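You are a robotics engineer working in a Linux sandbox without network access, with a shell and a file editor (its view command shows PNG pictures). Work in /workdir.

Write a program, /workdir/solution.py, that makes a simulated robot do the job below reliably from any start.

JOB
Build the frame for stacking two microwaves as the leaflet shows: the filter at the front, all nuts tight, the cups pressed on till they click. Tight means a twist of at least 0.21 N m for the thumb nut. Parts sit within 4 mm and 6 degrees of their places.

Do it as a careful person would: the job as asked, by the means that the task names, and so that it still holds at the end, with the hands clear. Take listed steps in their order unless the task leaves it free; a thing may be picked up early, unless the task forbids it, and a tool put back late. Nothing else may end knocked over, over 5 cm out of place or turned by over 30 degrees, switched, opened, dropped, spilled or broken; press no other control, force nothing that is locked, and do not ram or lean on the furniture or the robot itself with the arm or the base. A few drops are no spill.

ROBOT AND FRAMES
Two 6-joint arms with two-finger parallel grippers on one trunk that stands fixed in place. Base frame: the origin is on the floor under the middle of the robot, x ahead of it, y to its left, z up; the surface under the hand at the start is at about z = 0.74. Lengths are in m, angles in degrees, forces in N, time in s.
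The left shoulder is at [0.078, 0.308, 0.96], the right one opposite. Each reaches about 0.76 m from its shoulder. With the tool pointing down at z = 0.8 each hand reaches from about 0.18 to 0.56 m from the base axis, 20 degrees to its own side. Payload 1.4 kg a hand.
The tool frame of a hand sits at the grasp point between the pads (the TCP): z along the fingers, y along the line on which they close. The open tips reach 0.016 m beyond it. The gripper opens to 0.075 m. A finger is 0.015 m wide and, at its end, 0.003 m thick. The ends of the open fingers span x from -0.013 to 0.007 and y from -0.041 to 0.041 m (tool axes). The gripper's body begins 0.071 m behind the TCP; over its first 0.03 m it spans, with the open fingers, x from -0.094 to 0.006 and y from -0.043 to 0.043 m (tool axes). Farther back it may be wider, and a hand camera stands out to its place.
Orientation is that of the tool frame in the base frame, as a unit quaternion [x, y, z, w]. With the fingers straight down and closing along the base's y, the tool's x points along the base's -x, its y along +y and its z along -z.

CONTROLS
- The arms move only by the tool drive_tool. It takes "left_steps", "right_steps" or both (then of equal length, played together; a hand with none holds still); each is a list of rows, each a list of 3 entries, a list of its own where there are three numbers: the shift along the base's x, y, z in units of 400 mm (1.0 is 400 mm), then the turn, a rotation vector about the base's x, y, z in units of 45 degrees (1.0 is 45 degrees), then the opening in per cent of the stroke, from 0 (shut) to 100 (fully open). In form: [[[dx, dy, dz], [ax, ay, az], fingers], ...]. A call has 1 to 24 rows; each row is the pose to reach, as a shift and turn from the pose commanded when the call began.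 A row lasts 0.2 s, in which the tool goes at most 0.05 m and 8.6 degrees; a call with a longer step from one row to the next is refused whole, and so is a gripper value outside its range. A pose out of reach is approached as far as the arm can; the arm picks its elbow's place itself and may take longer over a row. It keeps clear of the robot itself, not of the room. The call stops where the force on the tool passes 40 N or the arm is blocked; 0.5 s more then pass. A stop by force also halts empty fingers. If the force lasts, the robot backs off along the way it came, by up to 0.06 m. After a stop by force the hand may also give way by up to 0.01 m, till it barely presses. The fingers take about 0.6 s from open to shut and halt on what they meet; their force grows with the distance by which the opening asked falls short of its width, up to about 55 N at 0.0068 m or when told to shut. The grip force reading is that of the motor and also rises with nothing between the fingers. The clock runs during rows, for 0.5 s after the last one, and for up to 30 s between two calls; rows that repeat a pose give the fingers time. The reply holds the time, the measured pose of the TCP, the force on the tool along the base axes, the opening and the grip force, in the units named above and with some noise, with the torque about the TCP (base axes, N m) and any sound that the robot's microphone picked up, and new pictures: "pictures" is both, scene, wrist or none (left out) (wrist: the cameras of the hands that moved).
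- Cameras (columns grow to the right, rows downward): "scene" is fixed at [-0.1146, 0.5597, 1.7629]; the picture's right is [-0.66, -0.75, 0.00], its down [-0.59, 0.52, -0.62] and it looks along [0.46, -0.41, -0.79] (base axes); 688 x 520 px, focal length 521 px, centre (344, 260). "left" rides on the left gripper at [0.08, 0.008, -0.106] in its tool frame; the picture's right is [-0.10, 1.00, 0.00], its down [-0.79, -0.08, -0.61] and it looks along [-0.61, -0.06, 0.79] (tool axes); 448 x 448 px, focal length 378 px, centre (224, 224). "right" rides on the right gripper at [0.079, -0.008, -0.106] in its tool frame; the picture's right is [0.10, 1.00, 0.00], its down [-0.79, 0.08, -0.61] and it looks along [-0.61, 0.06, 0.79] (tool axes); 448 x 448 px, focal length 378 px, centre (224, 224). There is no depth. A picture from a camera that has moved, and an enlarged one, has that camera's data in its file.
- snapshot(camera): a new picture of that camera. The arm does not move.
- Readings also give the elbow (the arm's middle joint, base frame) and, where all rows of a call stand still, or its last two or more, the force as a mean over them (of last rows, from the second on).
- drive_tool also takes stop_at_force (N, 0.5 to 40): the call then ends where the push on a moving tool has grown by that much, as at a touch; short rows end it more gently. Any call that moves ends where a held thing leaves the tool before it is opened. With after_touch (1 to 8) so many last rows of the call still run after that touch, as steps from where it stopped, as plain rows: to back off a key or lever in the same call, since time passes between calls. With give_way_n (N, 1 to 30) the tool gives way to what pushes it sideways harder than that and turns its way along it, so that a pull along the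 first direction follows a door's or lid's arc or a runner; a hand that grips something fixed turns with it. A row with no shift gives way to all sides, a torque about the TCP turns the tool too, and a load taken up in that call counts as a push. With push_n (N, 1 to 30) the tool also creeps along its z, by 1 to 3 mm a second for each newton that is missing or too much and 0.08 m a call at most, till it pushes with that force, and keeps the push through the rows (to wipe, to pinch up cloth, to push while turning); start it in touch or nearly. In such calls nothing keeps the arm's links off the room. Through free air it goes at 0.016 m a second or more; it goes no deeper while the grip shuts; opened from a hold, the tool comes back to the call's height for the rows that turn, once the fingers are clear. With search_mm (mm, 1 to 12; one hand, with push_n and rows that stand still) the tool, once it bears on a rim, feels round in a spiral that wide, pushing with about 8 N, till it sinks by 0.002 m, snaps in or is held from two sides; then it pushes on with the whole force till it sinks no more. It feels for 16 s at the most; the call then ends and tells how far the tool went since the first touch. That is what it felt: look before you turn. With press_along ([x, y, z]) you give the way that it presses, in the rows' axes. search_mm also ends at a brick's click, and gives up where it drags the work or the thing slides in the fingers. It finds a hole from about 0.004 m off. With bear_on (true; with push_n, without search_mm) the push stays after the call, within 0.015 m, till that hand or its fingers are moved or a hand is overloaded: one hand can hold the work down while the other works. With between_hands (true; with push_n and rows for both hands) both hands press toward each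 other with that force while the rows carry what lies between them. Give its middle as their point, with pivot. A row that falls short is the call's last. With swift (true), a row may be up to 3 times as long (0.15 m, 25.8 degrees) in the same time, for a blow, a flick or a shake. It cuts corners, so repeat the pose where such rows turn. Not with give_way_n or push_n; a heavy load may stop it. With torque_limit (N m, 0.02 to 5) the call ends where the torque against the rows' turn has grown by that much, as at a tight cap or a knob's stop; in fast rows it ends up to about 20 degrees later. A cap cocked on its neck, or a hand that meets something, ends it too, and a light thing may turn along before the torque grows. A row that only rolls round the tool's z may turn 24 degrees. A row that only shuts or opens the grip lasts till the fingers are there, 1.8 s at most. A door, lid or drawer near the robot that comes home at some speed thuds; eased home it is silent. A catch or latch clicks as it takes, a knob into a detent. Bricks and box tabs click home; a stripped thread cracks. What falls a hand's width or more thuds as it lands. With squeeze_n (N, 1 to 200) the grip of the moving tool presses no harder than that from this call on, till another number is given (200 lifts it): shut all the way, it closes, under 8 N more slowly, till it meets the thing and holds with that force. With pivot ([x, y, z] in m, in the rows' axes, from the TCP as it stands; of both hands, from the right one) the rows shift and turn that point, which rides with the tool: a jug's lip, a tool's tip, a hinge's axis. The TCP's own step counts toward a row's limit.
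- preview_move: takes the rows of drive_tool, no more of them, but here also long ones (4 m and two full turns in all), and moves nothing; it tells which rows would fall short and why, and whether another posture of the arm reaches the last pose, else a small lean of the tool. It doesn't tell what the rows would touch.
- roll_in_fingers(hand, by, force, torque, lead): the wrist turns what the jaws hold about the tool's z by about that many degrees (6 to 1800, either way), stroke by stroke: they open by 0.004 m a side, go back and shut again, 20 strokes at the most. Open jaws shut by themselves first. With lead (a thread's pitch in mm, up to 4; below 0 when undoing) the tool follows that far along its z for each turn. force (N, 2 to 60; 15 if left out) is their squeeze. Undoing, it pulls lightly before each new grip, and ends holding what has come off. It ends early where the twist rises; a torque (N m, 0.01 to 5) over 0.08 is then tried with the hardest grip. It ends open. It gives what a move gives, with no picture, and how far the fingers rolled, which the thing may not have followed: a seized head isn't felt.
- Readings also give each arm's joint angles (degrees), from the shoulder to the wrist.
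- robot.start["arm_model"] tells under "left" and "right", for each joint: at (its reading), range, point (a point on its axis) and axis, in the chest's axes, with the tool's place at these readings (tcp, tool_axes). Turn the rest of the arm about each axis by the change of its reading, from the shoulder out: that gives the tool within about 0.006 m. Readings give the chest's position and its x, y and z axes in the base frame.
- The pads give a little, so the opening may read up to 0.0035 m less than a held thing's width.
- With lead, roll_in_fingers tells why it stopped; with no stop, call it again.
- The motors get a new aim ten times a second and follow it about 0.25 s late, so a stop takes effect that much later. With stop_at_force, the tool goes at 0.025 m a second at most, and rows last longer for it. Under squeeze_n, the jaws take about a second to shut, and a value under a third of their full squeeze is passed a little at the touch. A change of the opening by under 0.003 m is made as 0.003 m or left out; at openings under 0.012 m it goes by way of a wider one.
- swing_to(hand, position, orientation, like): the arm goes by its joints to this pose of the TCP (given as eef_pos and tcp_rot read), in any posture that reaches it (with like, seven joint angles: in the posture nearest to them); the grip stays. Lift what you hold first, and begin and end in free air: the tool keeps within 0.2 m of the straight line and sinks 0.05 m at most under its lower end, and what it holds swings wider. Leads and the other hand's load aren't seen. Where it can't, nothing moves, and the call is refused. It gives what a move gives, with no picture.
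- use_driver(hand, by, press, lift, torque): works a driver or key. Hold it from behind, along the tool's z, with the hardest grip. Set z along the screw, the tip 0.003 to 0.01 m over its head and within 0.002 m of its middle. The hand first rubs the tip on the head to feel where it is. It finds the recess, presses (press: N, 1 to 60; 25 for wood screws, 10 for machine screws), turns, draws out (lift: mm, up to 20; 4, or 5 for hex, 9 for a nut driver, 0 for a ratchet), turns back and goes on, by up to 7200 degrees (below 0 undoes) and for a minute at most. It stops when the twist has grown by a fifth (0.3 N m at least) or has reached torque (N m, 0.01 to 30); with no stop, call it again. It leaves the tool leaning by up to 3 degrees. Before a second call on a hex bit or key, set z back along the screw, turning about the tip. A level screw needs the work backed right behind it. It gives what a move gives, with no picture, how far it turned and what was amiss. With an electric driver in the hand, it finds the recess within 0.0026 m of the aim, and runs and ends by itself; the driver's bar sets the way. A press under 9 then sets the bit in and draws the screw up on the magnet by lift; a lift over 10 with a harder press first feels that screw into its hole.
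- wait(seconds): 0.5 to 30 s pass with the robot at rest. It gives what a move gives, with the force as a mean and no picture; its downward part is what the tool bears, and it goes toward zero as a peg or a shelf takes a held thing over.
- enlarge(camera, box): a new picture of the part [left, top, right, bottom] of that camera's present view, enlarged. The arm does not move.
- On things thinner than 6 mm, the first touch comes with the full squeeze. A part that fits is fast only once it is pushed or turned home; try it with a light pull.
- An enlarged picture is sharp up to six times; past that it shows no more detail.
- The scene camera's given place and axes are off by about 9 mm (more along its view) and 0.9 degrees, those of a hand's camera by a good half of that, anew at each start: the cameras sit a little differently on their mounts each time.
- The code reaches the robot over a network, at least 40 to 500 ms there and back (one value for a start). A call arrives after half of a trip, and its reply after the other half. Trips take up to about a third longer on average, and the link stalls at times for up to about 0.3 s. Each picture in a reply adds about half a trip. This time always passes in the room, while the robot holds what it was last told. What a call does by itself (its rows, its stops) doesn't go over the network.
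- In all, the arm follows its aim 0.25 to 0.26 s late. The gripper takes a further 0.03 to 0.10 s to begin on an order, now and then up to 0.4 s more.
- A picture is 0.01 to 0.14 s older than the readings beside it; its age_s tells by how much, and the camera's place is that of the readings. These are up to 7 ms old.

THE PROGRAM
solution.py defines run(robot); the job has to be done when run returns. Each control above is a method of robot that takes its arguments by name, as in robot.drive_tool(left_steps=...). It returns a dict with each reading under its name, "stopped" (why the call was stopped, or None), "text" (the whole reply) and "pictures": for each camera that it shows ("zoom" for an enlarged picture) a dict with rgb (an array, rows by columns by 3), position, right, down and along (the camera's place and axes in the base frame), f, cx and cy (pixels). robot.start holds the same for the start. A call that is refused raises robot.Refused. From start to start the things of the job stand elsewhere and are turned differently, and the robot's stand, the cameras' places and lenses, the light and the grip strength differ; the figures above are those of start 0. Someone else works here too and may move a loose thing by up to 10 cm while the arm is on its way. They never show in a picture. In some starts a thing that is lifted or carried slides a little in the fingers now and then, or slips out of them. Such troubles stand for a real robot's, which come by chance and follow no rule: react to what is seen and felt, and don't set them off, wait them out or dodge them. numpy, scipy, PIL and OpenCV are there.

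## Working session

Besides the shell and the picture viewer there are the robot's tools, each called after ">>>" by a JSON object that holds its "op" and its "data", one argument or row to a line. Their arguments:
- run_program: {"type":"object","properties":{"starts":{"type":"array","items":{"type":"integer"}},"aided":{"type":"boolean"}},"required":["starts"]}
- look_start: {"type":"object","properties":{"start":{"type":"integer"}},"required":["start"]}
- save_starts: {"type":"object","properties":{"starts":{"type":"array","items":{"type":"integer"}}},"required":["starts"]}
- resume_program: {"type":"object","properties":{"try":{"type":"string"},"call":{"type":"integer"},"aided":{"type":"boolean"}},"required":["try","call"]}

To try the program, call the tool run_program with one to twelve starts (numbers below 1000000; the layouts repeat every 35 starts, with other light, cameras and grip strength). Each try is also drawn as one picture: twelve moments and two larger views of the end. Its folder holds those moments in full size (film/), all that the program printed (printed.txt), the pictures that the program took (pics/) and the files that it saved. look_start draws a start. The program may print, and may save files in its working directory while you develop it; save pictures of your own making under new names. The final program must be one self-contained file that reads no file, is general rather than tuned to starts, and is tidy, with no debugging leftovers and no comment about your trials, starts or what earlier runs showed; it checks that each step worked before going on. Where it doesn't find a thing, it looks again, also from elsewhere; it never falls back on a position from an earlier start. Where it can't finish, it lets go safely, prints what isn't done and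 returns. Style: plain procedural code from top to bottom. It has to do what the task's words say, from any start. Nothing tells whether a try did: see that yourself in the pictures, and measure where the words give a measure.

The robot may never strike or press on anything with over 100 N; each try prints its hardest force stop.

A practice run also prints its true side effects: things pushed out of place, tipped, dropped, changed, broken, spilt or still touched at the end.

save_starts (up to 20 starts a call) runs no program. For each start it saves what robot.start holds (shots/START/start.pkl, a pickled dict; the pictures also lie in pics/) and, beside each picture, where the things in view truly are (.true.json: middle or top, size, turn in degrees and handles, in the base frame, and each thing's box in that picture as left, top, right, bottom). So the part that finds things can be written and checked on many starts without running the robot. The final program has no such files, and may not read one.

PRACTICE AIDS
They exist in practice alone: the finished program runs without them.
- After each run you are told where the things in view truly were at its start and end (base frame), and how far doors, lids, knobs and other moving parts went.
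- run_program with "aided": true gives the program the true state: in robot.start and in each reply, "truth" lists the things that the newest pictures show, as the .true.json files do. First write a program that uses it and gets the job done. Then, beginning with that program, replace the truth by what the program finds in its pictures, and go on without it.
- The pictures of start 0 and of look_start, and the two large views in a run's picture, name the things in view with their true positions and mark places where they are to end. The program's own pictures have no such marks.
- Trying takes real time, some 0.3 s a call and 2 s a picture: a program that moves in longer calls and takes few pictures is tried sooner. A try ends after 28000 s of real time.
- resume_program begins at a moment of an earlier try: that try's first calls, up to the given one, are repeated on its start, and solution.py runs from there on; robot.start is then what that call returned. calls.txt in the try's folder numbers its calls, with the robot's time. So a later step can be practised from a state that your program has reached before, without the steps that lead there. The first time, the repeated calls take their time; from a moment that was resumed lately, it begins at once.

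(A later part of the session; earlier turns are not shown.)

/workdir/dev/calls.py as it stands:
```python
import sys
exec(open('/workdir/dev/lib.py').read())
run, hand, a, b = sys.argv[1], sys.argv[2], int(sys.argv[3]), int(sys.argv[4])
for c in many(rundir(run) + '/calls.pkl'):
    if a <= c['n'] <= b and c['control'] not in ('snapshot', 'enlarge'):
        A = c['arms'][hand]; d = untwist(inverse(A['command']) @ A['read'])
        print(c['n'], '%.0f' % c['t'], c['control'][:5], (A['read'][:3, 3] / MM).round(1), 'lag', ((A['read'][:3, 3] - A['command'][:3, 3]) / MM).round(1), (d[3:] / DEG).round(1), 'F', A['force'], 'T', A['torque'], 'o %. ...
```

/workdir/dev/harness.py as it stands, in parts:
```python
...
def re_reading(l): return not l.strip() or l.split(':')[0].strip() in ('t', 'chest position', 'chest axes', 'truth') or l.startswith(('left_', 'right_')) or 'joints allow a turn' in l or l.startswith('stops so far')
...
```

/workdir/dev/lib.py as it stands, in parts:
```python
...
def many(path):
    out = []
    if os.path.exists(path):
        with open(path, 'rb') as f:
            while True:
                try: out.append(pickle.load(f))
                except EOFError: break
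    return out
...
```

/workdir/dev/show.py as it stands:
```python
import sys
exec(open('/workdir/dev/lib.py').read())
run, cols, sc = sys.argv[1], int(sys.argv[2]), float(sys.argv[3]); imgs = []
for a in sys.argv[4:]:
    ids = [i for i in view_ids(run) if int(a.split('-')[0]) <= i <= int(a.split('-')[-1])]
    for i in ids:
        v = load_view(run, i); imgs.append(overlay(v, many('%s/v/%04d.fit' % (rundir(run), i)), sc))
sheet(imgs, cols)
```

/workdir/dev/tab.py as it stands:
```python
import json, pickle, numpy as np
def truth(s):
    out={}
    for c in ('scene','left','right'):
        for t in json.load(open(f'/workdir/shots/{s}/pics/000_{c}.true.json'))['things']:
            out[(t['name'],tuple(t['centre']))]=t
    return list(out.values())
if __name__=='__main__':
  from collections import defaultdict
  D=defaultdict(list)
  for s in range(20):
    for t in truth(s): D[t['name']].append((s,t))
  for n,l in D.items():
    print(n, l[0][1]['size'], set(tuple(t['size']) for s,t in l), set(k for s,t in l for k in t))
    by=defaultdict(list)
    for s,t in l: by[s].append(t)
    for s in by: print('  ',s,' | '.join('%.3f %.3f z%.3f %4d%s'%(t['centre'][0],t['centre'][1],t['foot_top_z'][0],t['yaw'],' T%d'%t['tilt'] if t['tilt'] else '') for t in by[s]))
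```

```bash
cd /workdir && python3 dev/show.py 041_start39 4 0.7 166 172 174 176 178 181 187 191; python3 dev/calls.py 041_start39 right 170 187 | cut -c1-200; python3 - <<'EOF'
exec(open('/workdir/dev/lib.py').read())
for c in many('/workdir/runs/041_start39/calls.pkl'):
    if c['n'] in (171,173,179,182,185): print(c['n'], c['arms']['right']['q'], [l for l in c['text'].split('\n') if not re_reading(l) or 'allow' in l])
EOF
```

```text
170 328 drive [662.5 -62.8 808.2] lag [ 1.1  0.7 10. ] [-0.8  0.6 -0.2] F [-1.3 -1.3  0.8] T [0.09, 0.09, 0.06] o 2.8 53.5
171 330 drive [663.3 -69.9 874.5] lag [ 1.9 -6.4 76.3] [ 0.2 -1.2 -0.1] F [-5.6 -1.7 -3.2] T [-0.04, 0.0, 0.05] o 2.8 52.6
172 331 drive [663.6 -69.9 875.3] lag [-12.4  -4.8 -40.7] [ 5.7 -1.3  1.5] F [-2.  -0.5 -4.5] T [-0.08, 0.02, -0.01] o 2.8 53.7
173 334 drive [566.1  -6.3 877.1] lag [-109.9   58.8  -38.9] [26.8  0.2 15.2] F [ 7.4  1.1 -4. ] T [-0.15, -0.22, 0.19] o 2.8 52.6
174 335 drive [566.   -6.3 877.1] lag [  9.7 -14.5 -28. ] [-0.9 -3.7 -0.1] F [ 7.8  0.3 -3.2] T [-0.11, -0.2, 0.19] o 2.8 53.5
175 339 drive [565.7  -5.9 877.3] lag [  9.4 -14.1 -27.8] [-0.7 -3.8 -0.2] F [ 6.4  0.9 -2.7] T [-0.15, -0.22, 0.17] o 2.8 53.4
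176 340 drive [565.7  -5.9 877.4] lag [  9.4 -14.1 -27.7] [-0.7 -3.8 -0.2] F [ 5.9  0.  -2.7] T [-0.12, -0.19, 0.21] o 2.8 53.1
177 343 drive [565.4  -5.2 877.6] lag [  9.1 -13.4 -27.5] [-0.7 -3.8 -0.2] F [ 6.1  1.3 -3.2] T [-0.13, -0.18, 0.17] o 2.8 53.3
178 344 drive [565.3  -5.2 877.6] lag [  9.  -13.4 -27.5] [-0.7 -3.8 -0.2] F [ 8.   0.6 -2.7] T [-0.17, -0.19, 0.2] o 2.8 52.8
179 346 drive [562.7  -2.1 864.3] lag [  6.4 -10.3 -40.8] [-1.1 -3.5 -0.6] F [ 4.3 -0.2 -2.5] T [-0.13, -0.24, 0.16] o 2.8 53.1
180 347 drive [562.7  -2.  864.5] lag [  7.9 -10.  -22.2] [-1.  -3.3 -0.7] F [ 4.7  0.7 -3.2] T [-0.12, -0.17, 0.19] o 2.8 53.1
181 348 drive [562.7  -2.  864.6] lag [  7.9 -10.  -22.1] [-1.  -3.3 -0.7] F [ 4.9  1.  -3.5] T [-0.16, -0.14, 0.16] o 2.8 52.4
182 351 drive [547.7   2.  859.8] lag [ -7.1  -6.  -26.9] [ 2.8 -2.5  1.7] F [ 5.6  1.3 -1.5] T [-0.13, -0.05, 0.08] o 2.8 53.0
183 353 drive [545.6   0.3 855.2] lag [ -1.4  -8.1 -24.1] [ 0.8 -2.8  0.3] F [ 4.3  1.4 -1.9] T [-0.02, 0.02, -0.02] o 2.8 53.0
184 356 drive [549.7  -0.1 858.7] lag [  0.   -5.7 -17.7] [ 0.5 -2.1  0.2] F [ 4.8  1.6 -1.4] T [-0.01, 0.04, -0.05] o 2.8 53.2
185 358 drive [552.7  -1.  864.8] lag [ -2.1  -4.1 -12.9] [ 1.3 -1.5  0.8] F [ 2.   1.  -1.7] T [0.01, -0.02, -0.01] o 2.8 52.8
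186 360 drive [553.5   1.  847.7] lag [ -3.   -0.2 -29.2] [ 1.1 -0.4  0.7] F [ 4.2  1.9 -0.6] T [0.13, 0.02, -0.01] o 2.8 52.7
187 361 drive [553.5   1.  847.7] lag [-3.  -0.2 -9.1] [ 1.1 -0.4  0.7] F [ 4.5  1.1 -1.2] T [0.1, 0.05, 0.01] o 2.8 53.0
171 [12.6 67.8 37.  42.2 72.  94.6] ["right joints allow a turn about the tool's z of: [20.0, -10.0]"]
173 [ 20.4  65.2  36.1  64.8  69.  108.5] ["right joints allow a turn about the tool's z of: [0.0, -10.0]"]
179 [ 20.9  63.7  42.   59.8  68.9 108.6] ["right joints allow a turn about the tool's z of: [0.0, -20.0]"]
182 [ 21.5  64.   42.4  62.6  67.1 110.1] ["right joints allow a turn about the tool's z of: [0.0, -20.0]"]
185 [ 21.   63.4  42.6  61.8  67.1 109.7] ["right joints allow a turn about the tool's z of: [0.0, -20.0]"]
```

View /workdir/m.png

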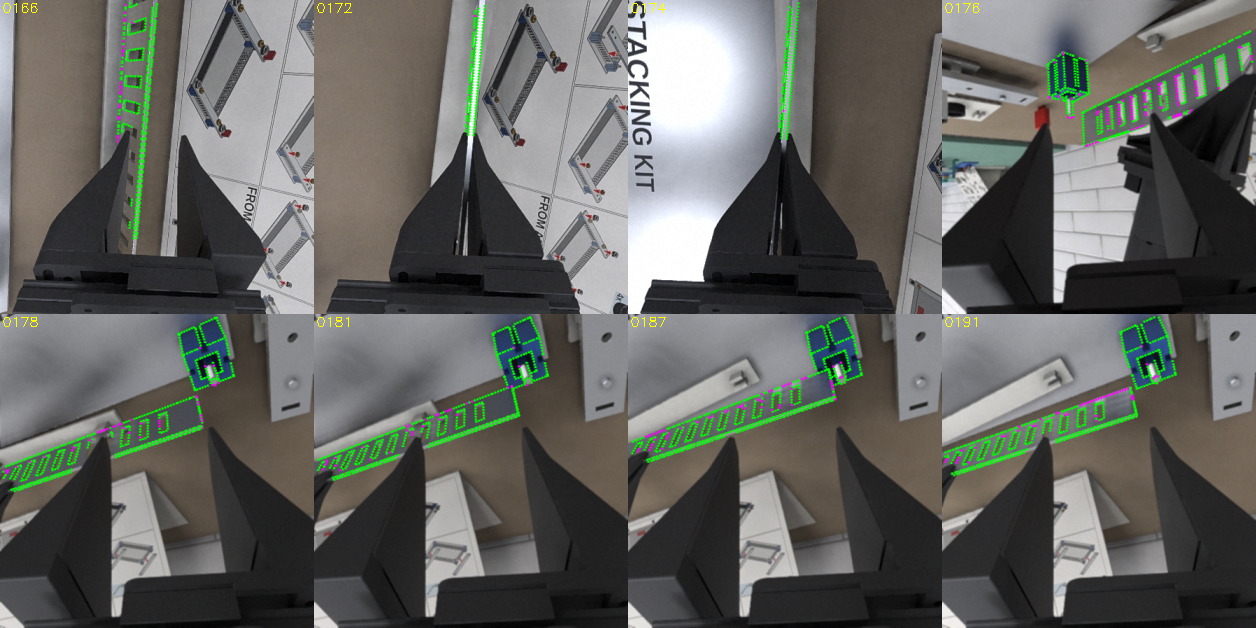

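```bash
cd /workdir && for r in 37 44 36; do echo == $r; awk '/CHECKPOINT 5 long/,0' runs/041_start$r/log.txt | grep -v "  see \|FOLLOW\|hover" | cut -c1-150 | head -$([ $r = 37 ] && echo 22 || echo 17); done; python3 dev/tru.py 041_start37 200 262 "long" | cut -c1-100 | awk 'NR%2==0'
```

```text
== 37
[174 331s] CHECKPOINT 5 long vent real 318
[179 342s] grasp long vent 1 22 13.9 ('left', 'steep 63', 3, 'lean 21', array([12.,  0., 26.]), array([ 18.,  77.,  43.,  10.,  46., -54.]))
[181 346s] grasp long vent 1 22 13.9 ('left', 'steep 63', 3, 'lean 24', array([12.,  0., 26.]), array([ 18.,  75.,  48.,   5.,  47., -55.]))
[186 355s] closed long vent 1 2.9 of 3.0 59.7 (-2.60 -1.97 1.90 | 0.39 -0.91 0.07)
[187 357s] lifted [-15.5936   5.7537 -49.4219] [ -2.4959   2.7724 -14.3143] [ 4.1 -1.1 -4. ]
[197 375s] at [[-2.8, -1.5, 61.4], [-1.5, -1.5, 62.2]] [ 0.1 -0.7 -1.8]
[203 387s] at [[1.4, 0.1, 53.5], [1.8, 0.1, 49.3]] [-4.6  0.7 -1.5]
[205 393s] at [[5.3, 8.2, 46.4], [2.3, 8.2, 50.8]] [ 3.2 -1.  -2.1]
[205 393s] SETBACK a pose is out of reach
[214 407s] at [[1.2, -1.8, 69.1], [0.4, -1.8, 66.4]] [-0.9 -0.1 -0.3]
[217 412s] at [[0.4, -0.5, 46.9], [1.1, -0.5, 44.2]] [ 0.3  0.2 -0.3]
[219 415s] at [[0.3, -0.1, 40.0], [0.8, -0.1, 37.6]] [-1.2  0.7 -1.1]
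[224 422s] SEATED? long vent 1 True [[-0.3, 0.0, 29.4], [0.6, -0.9, 0.1]] 3.94440399179498
[243 456s] SEATED? long vent 1 True [[0.2, 0.2, 29.3], [-1.6, -0.7, 1.1]] 4.1266898897093744
[259 480s] SEATED? long vent 1 True [[0.3, -0.4, 29.6], [0.0, -1.3, 1.7]] 3.7874894047274905
[259 480s] SETBACK a long vent does not sit in its place
[264 490s] grasp long vent 1 22 7.3 ('right', 'steep 35', 3, 'lean 9', array([-9.,  0., 23.]), array([ 17.,  71.,  47.,  44.,  60., 109.]))
[267 498s] grasp long vent 1 22 7.0 ('right', 'steep 35', 3, 'lean 9', array([-9.,  0., 23.]), array([ 17.,  71.,  47.,  45.,  60., 109.]))
[273 509s] SETBACK the fingers do not get round a long vent
[278 521s] grasp long vent 1 22 7.1 ('right', 'steep 35', 3, 'lean 9', array([-9.,  0., 23.]), array([ 17.,  71.,  47.,  44.,  60., 109.]))
[281 529s] grasp long vent 1 22 6.9 ('right', 'steep 35', 3, 'lean 9', array([-9.,  0., 23.]), array([ 17.,  71.,  48.,  44.,  60., 109.]))
[287 539s] closed long vent 1 2.9 of 3.0 60.3 (5.08 -2.20 -4.98 | 1.19 0.21 0.85)
== 44
[298 682s] CHECKPOINT 5 long vent real 730
[303 694s] grasp long vent 1 22 11.7 ('left', 'steep 62', 3, 'lean 21', array([12.,  0., 26.]), array([ 22.,  75.,  47.,   8.,  47., -52.]))
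[305 699s] grasp long vent 1 22 12.2 ('left', 'steep 63', 3, 'lean 24', array([12.,  0., 26.]), array([ 22.,  75.,  48.,   6.,  47., -52.]))
[311 711s] closed long vent 1 2.8 of 3.0 58.1 (-3.29 -2.95 0.51 | 0.92 -0.69 -1.08)
[312 713s] lifted [ -9.2352   7.3208 -48.4378] [-4.6838 -0.1752 -6.6867] [ 0.8  0.2 -4.2]
[322 733s] at [[-0.8, -1.6, 63.8], [2.7, -1.6, 61.4]] [ 5.  -2.  -1.7]
[327 744s] at [[3.5, -0.4, 54.3], [3.0, -0.5, 49.2]] [ 3.8 -1.1  0.3]
[329 750s] at [[15.0, 8.3, 51.6], [6.5, 8.1, 58.0]] [-5.2  1.4 -3.1]
[331 756s] at [[10.5, -7.3, 68.7], [13.1, -7.5, 56.9]] [-7.6  1.4 -1.6]
[334 761s] at [[-0.6, -2.5, 66.0], [3.1, -2.5, 61.4]] [ 0.4 -0.8 -1.7]
[338 769s] at [[2.4, 1.5, 50.1], [-0.0, 1.5, 51.0]] [ 3.1 -0.6  0.4]
[340 776s] at [[1.0, 1.5, 46.5], [1.8, 1.4, 51.4]] [ 6.  -1.6 -2.1]
[342 782s] at [[-0.7, -9.8, 60.0], [6.2, -9.9, 52.0]] [-8.4  1.3 -2.9]
[345 787s] at [[-1.9, -3.2, 65.7], [4.1, -3.3, 60.5]] [ 1.8 -0.2 -1.3]
[350 798s] at [[4.8, 1.5, 51.7], [1.2, 1.5, 51.3]] [ 5.8 -0.7 -0.3]
[352 804s] at [[6.1, 0.1, 50.6], [4.5, 0.1, 55.7]] [ 5.5 -0.7 -1.9]
[354 810s] at [[3.9, -11.2, 70.5], [10.2, -11.5, 57.9]] [-8.5  2.2 -2.3]
== 36
[272 682s] CHECKPOINT 5 long vent real 624
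[277 694s] grasp long vent 1 22 12.2 ('right', 'steep 46', 3, 'lean 27', array([-9.,  0., 23.]), array([ 13.,  77.,  46.,  22.,  60., 105.]))
[280 705s] grasp long vent 1 22 12.1 ('right', 'steep 45', 3, 'lean 27', array([-9.,  0., 23.]), array([ 13.,  78.,  45.,  24.,  59., 105.]))
[285 716s] closed long vent 1 2.4 of 3.0 59.9 (8.69 3.08 -3.99 | -0.05 1.27 -0.27)
[286 719s] lifted [-10.5373  -3.1393 -45.7402] [ 0.7076 -1.871  -8.331 ] [ 3.3  1.6 -4.8]
[296 741s] at [[-0.7, 3.0, 54.3], [-3.8, 3.0, 55.4]] [-1.7  0.5 -1.4]
[300 751s] at [[0.3, -0.5, 49.3], [0.7, -0.5, 50.0]] [ 1.6  0.3 -1.7]
[302 758s] at [[0.0, 0.7, 48.6], [2.1, 0.7, 51.6]] [ 4.2  1.6 -1.1]
[304 765s] at [[2.0, -0.7, 53.6], [4.0, -0.7, 50.8]] [ 3.4  0.  -1.6]
[307 770s] at [[3.8, 2.5, 63.2], [0.1, 2.4, 68.5]] [ 0.2 -0.4 -1. ]
[312 782s] at [[1.4, 1.7, 45.0], [1.4, 1.7, 50.9]] [0.2 0.2 0.5]
[314 789s] at [[4.2, -1.2, 48.8], [6.4, -1.3, 56.1]] [-4.1 -0.1 -1.6]
[316 796s] at [[8.2, -6.5, 53.7], [12.1, -6.5, 57.2]] [-4.1 -1.  -2.2]
[319 802s] at [[1.2, 0.5, 59.4], [1.6, 0.5, 58.3]] [ 1.9  0.2 -1.5]
[322 808s] at [[1.6, 1.4, 50.0], [2.3, 1.4, 50.3]] [ 2.3 -0.4 -0.7]
[324 815s] at [[0.7, 1.1, 51.4], [1.1, 1.1, 53.8]] [ 2.   0.2 -2.1]
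[326 822s] at [[0.1, 0.6, 50.9], [0.2, 0.6, 53.5]] [ 1.9  0.7 -2.1]
205 r long vent 1 est [132.5   6.6  75.8] yaw 90 tilt 3 true [132.   9.  76.] -89.0 3
209 r long vent 1 est [128.3  -1.5 112.8] yaw 90 tilt 7 true [129.  -2. 115.] -90.0 7
213 l long vent 1 est [128.2  -0.8  95.8] yaw 90 tilt 6 true [128.  -1.  96.] -90.0 6
217 r long vent 1 est [128.   -0.6  71.8] yaw 90 tilt 6 true [128.   1.  73.] -90.0 6
```

```bash
cd /workdir && awk '/CHECKPOINT 9 rail/,0' runs/041_start41/log.txt | grep -v "see .* \(pillar\|vent\|filter\|plate\)\|FOLLOW\|hover" | cut -c1-190 | head -16; grep -A12 Traceback runs/041_start44/log.txt | tail -6; awk '/CHECKPOINT 3 pillar/,/CHECKPOINT 4 pillar/' runs/041_start44/log.txt | grep -v "FOLLOW\|hover" | cut -c1-150 | sed -n 1,32p
```

```text
[356 790s] CHECKPOINT 9 rail real 804
[359 797s]   see 0359 left  rail 1 OK  sup 1.00 n 81 sur 0.5 (-1.58 -0.61 0.58 | 0.40 0.21 0.12) 
[361 801s]   see 0361 left  rail 1 OK  sup 1.00 n 117 sur 1.4 (0.40 0.20 0.88 | 0.68 0.11 -0.01) 
[361 801s] grasp rail 1 1 0.5 ('left', 'steep 1', 45, 'lean 0', array([13.,  0.,  9.]), array([ -7.,  23., 129.,  29.,  91.,  -7.]))
[363 804s]   see 0363 left  rail 1 OK  sup 1.00 n 178 sur 3.5 (0.15 0.28 -0.68 | -0.54 -0.54 0.00) rank 0
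[363 804s] grasp rail 1 1 0.5 ('left', 'steep 1', 45, 'lean 0', array([13.,  0.,  9.]), array([ -7.,  22., 130.,  28.,  90.,  -7.]))
[367 810s] closed rail 1 44.8 of 45.0 53.0 (1.62 0.02 1.57 | -0.14 0.36 0.17)
[368 813s] lifted [ -0.4668  -3.3287 -14.3591] [ 1.8435  0.3423 -6.6277] [-0.3  0.1 -8.8]
[369 814s]   see 0369 left  rail 1 OK  sup 1.00 n 102 sur 4.8 (-0.09 0.35 -3.63 | -0.01 -9.50 -0.08) rank 0
[369 814s] SETBACK the left hand finds no way
[369 814s] SETBACK the left hand finds no way
[369 814s] SETBACK the left hand finds no way
[378 831s]   see 0378 left  rail 1 OK  sup 0.72 n 177 sur 3.4 (-0.07 -0.70 7.18 | -0.04 1.98 -0.44) rank 0
[380 834s]   see 0380 left  rail 1 BAD sup 0.79 n 126 sur 6.1 (-0.21 -0.37 0.55 | 3.99 0.57 0.29) 
[382 837s]   see 0382 left  rail 1 OK  sup 0.54 n 195 sur 5.2 (-5.56 -0.14 -2.02 | -3.94 0.45 0.25) 
[386 844s] long rail 0.45292144775390625 [0.2883 0.3361 0.7649]
    ~~~~~~~~~~~^^
  File "solution.py", line 2407, in dbg_setback
    if DBG['setbacks'] > DBG['max_setbacks']: raise RuntimeError('too many setbacks')
                                              ^^^^^^^^^^^^^^^^^^^^^^^^^^^^^^^^^^^^^^^
RuntimeError: too many setbacks

[142 295s] CHECKPOINT 3 pillar real 276
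[142 295s] grasp pillar 2 8 5.5 ('right', 'steep 53', 40, 'lean 0', array([-0.,  0., 11.]), array([-13.,  76.,  44.,  15., 120.,  26.]))
[145 303s]   see 0145 right pillar 2 BAD sup 0.36 n 188 sur 0.7 (2.26 0.88 -0.55 | -4.15 0.30 -0.61) new ['0.60', '0.55'] share 0.80 seen 1.00 beside 
[145 303s]   see 0145 right pillar 2 BAD sup 0.54 n 190 sur 0.8 (-0.55 -0.41 -2.63 | -4.15 2.35 -0.57) new ['0.87', '0.63'] share 0.94 seen 1.00 besid
[145 303s]   see 0145 right cup 5 BAD sup 0.24 n 140 sur 1.3 (2.61 -0.30 0.00 | -1.73 -7.13 -5.65) new ['0.93', '0.77'] share 0.98 seen 1.00 beside 0.
[145 303s] SETBACK a pillar is not where it was
[147 307s]   see 0147 right pillar 2 OK  sup 0.96 n 183 sur 1.4 (-0.45 -1.43 -0.44 | 7.29 2.19 -7.49) new ['0.97', '0.77'] share 1.00 seen 1.00 beside
[147 307s] grasp pillar 2 8 5.1 ('right', 'steep 53', 40, 'lean 0', array([-0.,  0., 11.]), array([-13.,  75.,  44.,  15., 120.,  26.]))
[149 311s]   see 0149 right pillar 2 BAD sup 0.67 n 321 sur 1.4 (-4.51 -1.21 0.06 | -6.47 2.82 -5.82) new ['0.57', '0.43'] share 0.72 seen 0.89 beside
[149 311s]   see 0149 right pillar 2 BAD sup 0.56 n 226 sur 0.4 (0.65 -0.70 0.41 | 1.65 1.63 -1.52) new ['0.92', '0.67'] share 0.97 seen 1.00 beside 0
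[149 311s]   see 0149 right pillar 2 OK  sup 0.84 n 296 sur 1.1 (1.19 -2.84 -1.93 | 1.17 -4.20 4.43) new ['0.93', '0.79'] share 0.94 seen 1.00 beside 
[149 311s]   see 0149 right cup 5 BAD sup 0.45 n 102 sur 1.0 (-0.13 0.69 1.84 | -4.38 -2.27 5.79) new ['0.90', '0.72'] share 1.00 seen 1.00 beside 0.2
[149 311s] grasp pillar 2 8 7.8 ('right', 'steep 49', 49, 'lean 0', array([ 0.,  0., 25.]), array([-15.,  67.,  58.,   8., 108.,  19.]))
[154 322s] closed pillar 2 40.6 of 49.0 26.4 (-2.78 -0.54 -0.28 | -0.05 -0.13 -0.15)
[155 324s] lifted [ -3.7848   1.4916 -21.7953] [ 0.2582  0.4702 -5.1666] [-1.4  0.1 -1.8]
[156 325s]   see 0156 right pillar 2 OK  sup 1.00 n 185 sur 4.3 (-1.78 -0.24 4.91 | -10.82 -0.34 10.03) rank 1
[158 329s]   see 0158 right plate OK  sup 0.96 n 54 sur 1.0 (0.56 -0.16 0.15 | -0.05 -0.11 0.02) 
[158 329s]   see 0158 right pillar 2 OK  sup 1.00 n 246 sur 0.8 (-0.12 0.23 0.14 | -0.45 0.01 0.12) rank 0
[160 333s]   see 0160 right plate OK  sup 1.00 n 16 sur 0.8 (-0.04 -0.30 -0.07 | -0.02 0.00 -0.01) 
[160 333s]   see 0160 right pillar 2 OK  sup 0.98 n 237 sur 0.6 (0.01 0.03 0.02 | -0.21 -0.14 -0.00) rank 0
[160 333s] at [[-2.8, 0.9, 16.8]] [1.  0.2 0.7]
[165 346s] at [[2.7, 0.4, 13.6]] [-10.4  -0.5  12.9]
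[166 351s] at [[1.9, 0.9, 14.9]] [1.6 0.3 2.9]
[167 356s] at [[1.8, 1.5, 14.9]] [ 1.1 -0.1  3.7]
[169 359s]   see 0169 right plate OK  sup 0.95 n 19 sur 2.3 (0.65 -0.68 0.25 | -0.05 0.00 -0.11) 
[169 359s]   see 0169 right pillar 2 OK  sup 0.87 n 238 sur 3.0 (-0.06 0.14 0.22 | -0.01 -0.68 -0.15) rank 0
[169 359s] at [[-2.1, -0.9, 16.4]] [-0.5 -0.2  0.2]
[174 372s] at [[0.8, -1.8, 10.5]] [-10.1  -1.6  12.2]
[175 377s] at [[0.4, -1.9, 11.4]] [-0.5 -0.7  4.3]
[176 382s] at [[0.1, -1.5, 11.3]] [-1.   0.4  4.6]
[178 385s]   see 0178 right plate BAD sup 0.26 n 23 sur 1.6 (-0.13 0.12 -0.40 | 0.00 0.05 0.01) 
[178 385s]   see 0178 right pillar 2 OK  sup 0.85 n 234 sur 1.5 (-0.31 2.68 1.09 | -0.15 -1.05 0.03) rank 1
```

```bash
cd /workdir; wc -l src/*; cat src/10_geometry.py src/20_shapes.py
```

```text
   160 src/10_geometry.py
   189 src/20_shapes.py
   190 src/30_filter.py
   261 src/40_vision.py
   185 src/45_discover.py
   313 src/50_motion.py
   136 src/60_survey.py
   129 src/70_grasps.py
   250 src/80_handling.py
   282 src/85_fitting.py
    90 src/87_nuts.py
    17 src/88_cups.py
   142 src/90_job.py
  2344 total
"""Builds the stacking frame for two microwaves with two soft arms.

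One Kalman filter holds the errors of both arms and cameras and the pose of
every part. Edge models of the parts, fitted to the pictures, feed it.
Lengths are in metres, joint angles in degrees, poses are 4 x 4 matrices.
"""
import contextlib
import math

import cv2
import numpy as np
from scipy.ndimage import gaussian_filter1d
from scipy.spatial import ConvexHull
from scipy.spatial.transform import Rotation

MM = 0.001
DEG = math.pi / 180
TABLE = 0.74
SIDE = {'left': 1, 'right': -1}
OTHER = {'left': 'right', 'right': 'left'}
RANDOM = np.random.default_rng(1)


# ---------------------------------------------------------------- poses

def shift(x=0.0, y=0.0, z=0.0):
    pose = np.eye(4)
    pose[:3, 3] = x, y, z
    return pose


def turn(axis, degrees):
    i, j = (axis + 1) % 3, (axis + 2) % 3
    pose = np.eye(4)
    pose[i, i] = pose[j, j] = math.cos(degrees * DEG)
    pose[j, i] = math.sin(degrees * DEG)
    pose[i, j] = -pose[j, i]
    return pose


def twist(six):
    """The pose that a shift and a rotation vector stand for."""
    pose = shift(*six[:3])
    pose[:3, :3] = cv2.Rodrigues(np.array(six[3:], float))[0]
    return pose


def untwist(pose):
    return np.r_[pose[:3, 3], Rotation.from_matrix(pose[:3, :3]).as_rotvec()]


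def inverse(pose):
    back = np.eye(4)
    back[:3, :3] = pose[:3, :3].T
    back[:3, 3] = -pose[:3, :3].T @ pose[:3, 3]
    return back


def adjoint(pose):
    """Carries a small twist from a pose's own axes into its parent's."""
    out = np.zeros((6, 6))
    out[:3, :3] = out[3:, 3:] = pose[:3, :3]
    out[:3, 3:] = np.cross(pose[:3, 3], pose[:3, :3].T).T
    return out


def moved(pose, points):
    return np.asarray(points, float) @ pose[:3, :3].T + pose[:3, 3]


def between(a, b, share):
    step = untwist(inverse(a) @ b)
    return a @ twist(step * share)


def angle_between(a, b):
    cosine = (np.sum(a[:3, :3] * b[:3, :3]) - 1) / 2
    return math.acos(min(1.0, max(-1.0, cosine))) / DEG


def spread(x, y, z, about_x, about_y, about_z):
    """A covariance from deviations in millimetres and degrees."""
    return np.diag(np.array([x * MM, y * MM, z * MM,
                             about_x * DEG, about_y * DEG, about_z * DEG]) ** 2)


DOWN = turn(1, 180)


def pointing(yaw=0.0, tilt=0.0, side=0.0):
    """The tool turned by yaw, its fingers tilted forward and sideways from straight down."""
    return turn(2, yaw) @ turn(0, side) @ turn(1, -tilt) @ DOWN


# ---------------------------------------------------------------- arm kinematics

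LOW = np.array([-148.0, -88, 19, -88, 2, -118])
HIGH = np.array([173.0, 118, 175, 88, 178, 118])
USABLE_LOW = LOW + (0, 0, 16, 0, 0, 0)  # the elbow does not really straighten as far as it reads
JOINT_AXIS = (2, 1, 1, 1, 0, 2)
FLANGE = shift(-0.044, 0, -0.1663) @ DOWN


def arm_frames(hand, q):
    """The frame behind each of the six joints, then the tool's."""
    s = SIDE[hand]
    frames = [shift(0.06, 0.3 * s, 0.96) @ turn(2, -s * q[0])]
    frames.append(frames[-1] @ shift(0.02) @ turn(1, q[1]))
    frames.append(frames[-1] @ shift(z=0.264) @ turn(1, q[2] - 90))
    frames.append(frames[-1] @ shift(0.245, 0, 0.06) @ turn(1, q[3] - 90))
    frames.append(frames[-1] @ shift(z=-0.074) @ turn(0, s * (q[4] - 90)))
    frames.append(frames[-1] @ turn(2, s * q[5]))
    frames.append(frames[-1] @ FLANGE)
    return np.array(frames)


def joint_twists(hand, frames):
    """One column for each joint: the twist about the origin for a radian of it."""
    s = SIDE[hand]
    axes = frames[range(6), :3, JOINT_AXIS] * np.array([-s, 1, 1, 1, s, s])[:, None]
    return np.c_[np.cross(frames[:6, :3, 3], axes), axes].T


def arm_joints(hand, tool):
    """The joint angles for a tool pose, or None out of reach."""
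    s = SIDE[hand]
    wrist = tool[:3, 3] - 0.044 * tool[:3, 0] - 0.1663 * tool[:3, 2] - [0.06, 0.3 * s, 0.96]
    swing = math.atan2(wrist[1], wrist[0]) / DEG
    local = turn(2, -swing) @ tool
    pitch = math.atan2(local[0, 2], -local[2, 2])
    side = math.asin(min(1.0, max(-1.0, local[1, 2]))) / DEG
    out = math.hypot(wrist[0], wrist[1]) - 0.02 - 0.074 * math.sin(pitch)
    up = wrist[2] + 0.074 * math.cos(pitch)
    upper, fore = 0.264, math.hypot(0.245, 0.06)
    cosine = (out ** 2 + up ** 2 - upper ** 2 - fore ** 2) / (2 * upper * fore)
    if abs(cosine) > 1:
        return None
    bend = math.acos(cosine)
    shoulder = math.atan2(out, up) - math.atan2(fore * math.sin(bend), upper + fore * cosine)
    elbow = bend + math.atan2(0.06, 0.245)
    rest = turn(0, -side) @ turn(1, pitch / DEG) @ local @ DOWN
    return np.array([-s * swing, shoulder / DEG, elbow / DEG, 180 - (pitch + shoulder + elbow) / DEG,
                     90 + s * side, s * math.atan2(rest[1, 0], rest[0, 0]) / DEG])


def weight_torques(hand, q, load=None):
    """What the arm's weight, and a load (mass, place in the tool frame), do to each joint."""
    frames = arm_frames(hand, q)
    at = frames[:, :3, 3]
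    masses = [(1, 1.3, (at[1] + at[2]) / 2), (2, 0.9, (at[2] + at[3]) / 2),
              (3, 0.45, (at[3] + at[4]) / 2), (4, 0.35, at[4]),
              (5, 0.8, moved(frames[6], (-0.044, 0, -0.1)))]
    if load:
        masses.append((5, load[0], moved(frames[6], load[1])))
    wrenches = np.zeros((6, 6))
    for last, mass, place in masses:
        wrenches[:last + 1] += 9.81 * mass * np.array([0, 0, -1, -place[1], place[0], 0])
    return np.sum(wrenches * joint_twists(hand, frames).T, axis=1)


# ---------------------------------------------------------------- shapes, in millimetres

def block(x, y, z):
    return np.array([(a, b, c) for a in x for b in y for c in z], float)


def ring(x, y, z, radius, count=48):
    angles = np.linspace(0, 2 * math.pi, count + 1)
    return np.c_[x + radius * np.cos(angles), y + radius * np.sin(angles), np.full(count + 1, z)]


def drum(x, y, z, radius):
    return np.vstack([ring(x, y, end, radius, 12)[:-1] for end in z])


def outline(corners):
    return [np.array([a, b], float) for a, b in zip(corners, list(corners[1:]) + [corners[0]])]


def rectangle(x, y, z):
    return outline([(x[0], y[0], z), (x[1], y[0], z), (x[1], y[1], z), (x[0], y[1], z)])


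def uprights(corners, z):
    return [np.array([(x, y, z[0]), (x, y, z[1])], float) for x, y in corners]


def block_edges(x, y, z):
    return rectangle(x, y, z[0]) + rectangle(x, y, z[1]) + uprights([(a, b) for a in x for b in y], z)


def hull_planes(points):
    """Rows (normal, offset) that are negative inside the points' hull, in metres."""
    return np.unique(np.round(ConvexHull(np.asarray(points) * MM).equations, 6), axis=0)


def filling(corners, step):
    """Balls (x, y, z, radius) that roughly fill the box round some corners, in metres."""
    low, high = corners.min(axis=0), corners.max(axis=0)
    radius = min((high - low).min() / 2, step / 2)
    axes = [np.linspace(a + radius, b - radius, int(math.ceil((b - a - 2 * radius) / step)) + 1)
            for a, b in zip(low, high)]
    return np.array([(*centre, radius) for centre in block(*axes)]) * MM


def shape(solids, edges=(), rounds=(), mass=0.0):
    """Convex solids for hiding and touching, sampled edges, and upright cylinders for their outlines."""
    points, tangents, groups = [np.zeros((0, 3))], [np.zeros((0, 3))], []
    for group, line in enumerate(edges):
        for a, b in zip(line[:-1], line[1:]):
            length = np.linalg.norm(b - a)
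            count = int(math.ceil(length / (0.7 if length < 60 else 1.5)))
            points.append(a + (b - a) * (np.arange(count)[:, None] + 0.5) / count)
            tangents.append(np.tile((b - a) / length, (count, 1)))
            groups += [group] * count
    corners = np.vstack(solids)
    return dict(points=np.vstack(points) * MM, tangents=np.vstack(tangents), groups=np.array(groups, int),
                rounds=np.array(rounds, float) * MM, solids=[hull_planes(solid) for solid in solids],
                corners=corners * MM, size=np.ptp(corners, axis=0).max() * MM, mass=mass,
                balls=np.vstack([filling(solid, 12) for solid in solids]))


STUDS = [(x, y) for x in (-130, 130) for y in (-230, 230)]


def plate_shape():
    solids = [block((-160, 160), (-260, 260), (0, 3))]
    edges = rectangle((-159.7, 159.7), (-259.7, 259.7), 2.7) + rectangle((-110, -70), (-70, 70), 3.4)
    for x, y in STUDS:
        boss = (x - 9.5, x + 9.5), (y - 9.5, y + 9.5), (3, 11)
        solids += [block(*boss), drum(x, y, (3, 83), 4)]
        edges += [ring(x, y, 82.8, 3.45, 16)]
    return shape(solids, edges, [(x, y, 14, 81, 3.9) for x, y in STUDS])


def pillar_shape():
    edges = []
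    for quarter in range(4):
        face = []
        for z in (-25, 25):
            face += [np.array(pair, float) for pair in (
                [(20, -20, z), (20, -3.3, z)], [(20, 3.3, z), (20, 20, z)], [(10.55, -10.55, z), (10.55, 10.55, z)])]
        face += uprights([(20, 20)], (-25, 25)) + uprights([(20, -2.25), (20, 2.25)], (-21, 21))
        edges += [moved(turn(2, 90 * quarter), line) for line in face]
    return shape([block((-20, 20), (-20, 20), (-25, 25))], edges, mass=0.05)


def panel_shape(length, mass, slots=()):
    sides = (-length / 2, length / 2), (-1.5, 1.5), (-24, 24)
    edges = block_edges(*sides)
    for x in slots:
        for y in sides[1]:
            edges += outline([(x - 4, y, -14.75), (x + 4, y, -14.75), (x + 4, y, 14.75), (x - 4, y, 14.75)])
    return shape([block(*sides)], edges, mass=mass)


def rail_shape():
    sides = (-205, 232.5), (-22.5, 22.5), (-5, 5)
    edges = block_edges(*sides) + rectangle((213.25, 220.25), (-10.75, 10.75), 5)
    edges += [ring(x, 0, 5, 4.95, 24) for x in (-130, 130)] + [ring(x, 0, 12, 4.0, 24) for x in (-180, 180)]
    return shape([block(*sides)] + [drum(x, 0, (5, 12), 4.5) for x in (-180, 180)], edges, mass=0.45)


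def nut_shape():
    edges = [ring(0, 0, 7.25, 14), ring(0, 0, 7.25, 4.35), ring(0, 0, -2.75, 14.2), ring(0, 0, -7.25, 8),
             ring(0, 0, -7.25, 4.35)]
    return shape([drum(0, 0, (-2.75, 7.25), 14.3), drum(0, 0, (-7.25, -2.75), 8)], edges,
                 [(0, 0, -2.5, 7, 14.4)], mass=0.02)


def cup_shape():
    edges = [ring(0, 0, -9, 20), ring(0, 0, 9, 20), ring(0, 0, 9, 17.45)]
    return shape([drum(0, 0, (-9, 9), 20)], edges, [(0, 0, -9, 9, 20)], mass=0.02)


def stop_shape():
    body, tongue = ((-7, 7), (-18, 18), (-15.5, 24.5)), ((-2.75, 2.75), (-9.5, 9.5), (-24.5, -15.5))
    rounded = (-6.6, 6.6), (-17.6, 17.6), (-15.1, 24.1)
    return shape([block(*rounded), block(*tongue)], block_edges(*rounded) + block_edges(*tongue), mass=0.02)


PANELS = ('short vent', 'long vent', 'filter')
SHAPE = {
    'plate': plate_shape(), 'pillar': pillar_shape(), 'rail': rail_shape(), 'filter': panel_shape(430, 0.07),
    'short vent': panel_shape(230, 0.15, range(-80, 81, 20)), 'long vent': panel_shape(430, 0.28, range(-180, 181, 20)),
    'nut': nut_shape(), 'cup': cup_shape(), 'stop': stop_shape(),
}

# A finger's cross-sections in the tool frame: z, x from, x to, thickness.
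FINGER = np.array([(16, -7, 5, 3), (0, -20, 5, 6), (-22, -40, 4, 11), (-38, -60, 3, 19), (-57, -97, 2, 27)], float)
FINGER_SOLIDS = {s: [hull_planes(np.vstack([block((a, b), (0, s * thick), (z,)) for z, a, b, thick in FINGER[i:i + 2]]))
                     for i in range(len(FINGER) - 1)] for s in (1, -1)}
TOOL_BLOCKS = [block((-97, 2), (-46, 46), (-85, -57)), block((-75, -13), (-31, 31), (-200, -85)),
               block((-142, -75), (-31, 31), (-215, -140)), block((70, 101), (-20, 20), (-135, -106)),
               block((-15, 75), (-16, 16), (-160, -128))]
LINK_BLOCKS = {1: block((-40, 40), (-45, 45), (-35, 300)), 2: block((-35, 280), (-42, 42), (-30, 98)),
               3: block((-35, 35), (-35, 35), (-100, 30))}
ROBOT_BLOCKS = [block((-400, 158), (-425, 425), (798, 848)), block((-60, 60), (-80, 80), (848, 1400))] + [
    block((10, 115), (y - 50, y + 50), (848, 1000)) for y in (-300, 300)]


def finger_balls():
    balls = []
    for z in (14.5, 10, 5, 0, -6, -13, -21, -30, -40, -50):
        a, b, thick = (np.interp(-z, -FINGER[:, 0], FINGER[:, i]) for i in (1, 2, 3))
        for x in np.linspace(a + thick / 2, b - thick / 2, int((b - a) / max(thick, 5)) + 1):
            balls.append((x, thick / 2, z, thick / 2))
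    return np.array(balls) * MM


FINGER_BALLS = finger_balls()
TOOL_BALLS = np.vstack([filling(corners, 26) for corners in TOOL_BLOCKS]) + (0, 0, 0, 0.004)
LINK_BALLS = {link: filling(corners, 80) for link, corners in LINK_BLOCKS.items()}
TOOL_SOLIDS = [hull_planes(corners) for corners in TOOL_BLOCKS]
LINK_SOLIDS = {link: hull_planes(corners) for link, corners in LINK_BLOCKS.items()}
ROBOT_SOLIDS = [hull_planes(corners) for corners in ROBOT_BLOCKS]
TABLE_SOLID = hull_planes(block((100, 1200), (-1000, 1000), (600, 740)))
LEAFLET_SOLID = hull_planes(np.vstack([block((290, 500), (-330, 330), (0,)), block((400, 500), (-330, 330), (320,))]))


def placed(planes, pose, grow=0.0):
    planes = planes @ inverse(pose)
    planes[:, 3] -= grow
    return planes


def arm_solids(hand, grow=0.0):
    frames = true_frames(hand, true_joints(hand))
    solids = [placed(planes, frames[link], grow) for link, planes in LINK_SOLIDS.items()]
    solids += [placed(planes, frames[6], grow) for planes in TOOL_SOLIDS]
    for s, pieces in FINGER_SOLIDS.items():
        solids += [placed(planes, frames[6] @ shift(y=s * ARM[hand]['opening'] / 2), grow) for planes in pieces]
    return solids


def body_solids(name, grow=0.0):
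    pose = where(name)
    return [placed(planes, pose, grow) for planes in SHAPE[BODY[name]['kind']]['solids']]


def things():
    return [name for name, body in BODY.items() if body['kind']]


def bundle(solids):
    """All planes in one array, with the row at which each solid begins."""
    return np.vstack(solids), np.cumsum([0] + [len(planes) for planes in solids[:-1]])
```

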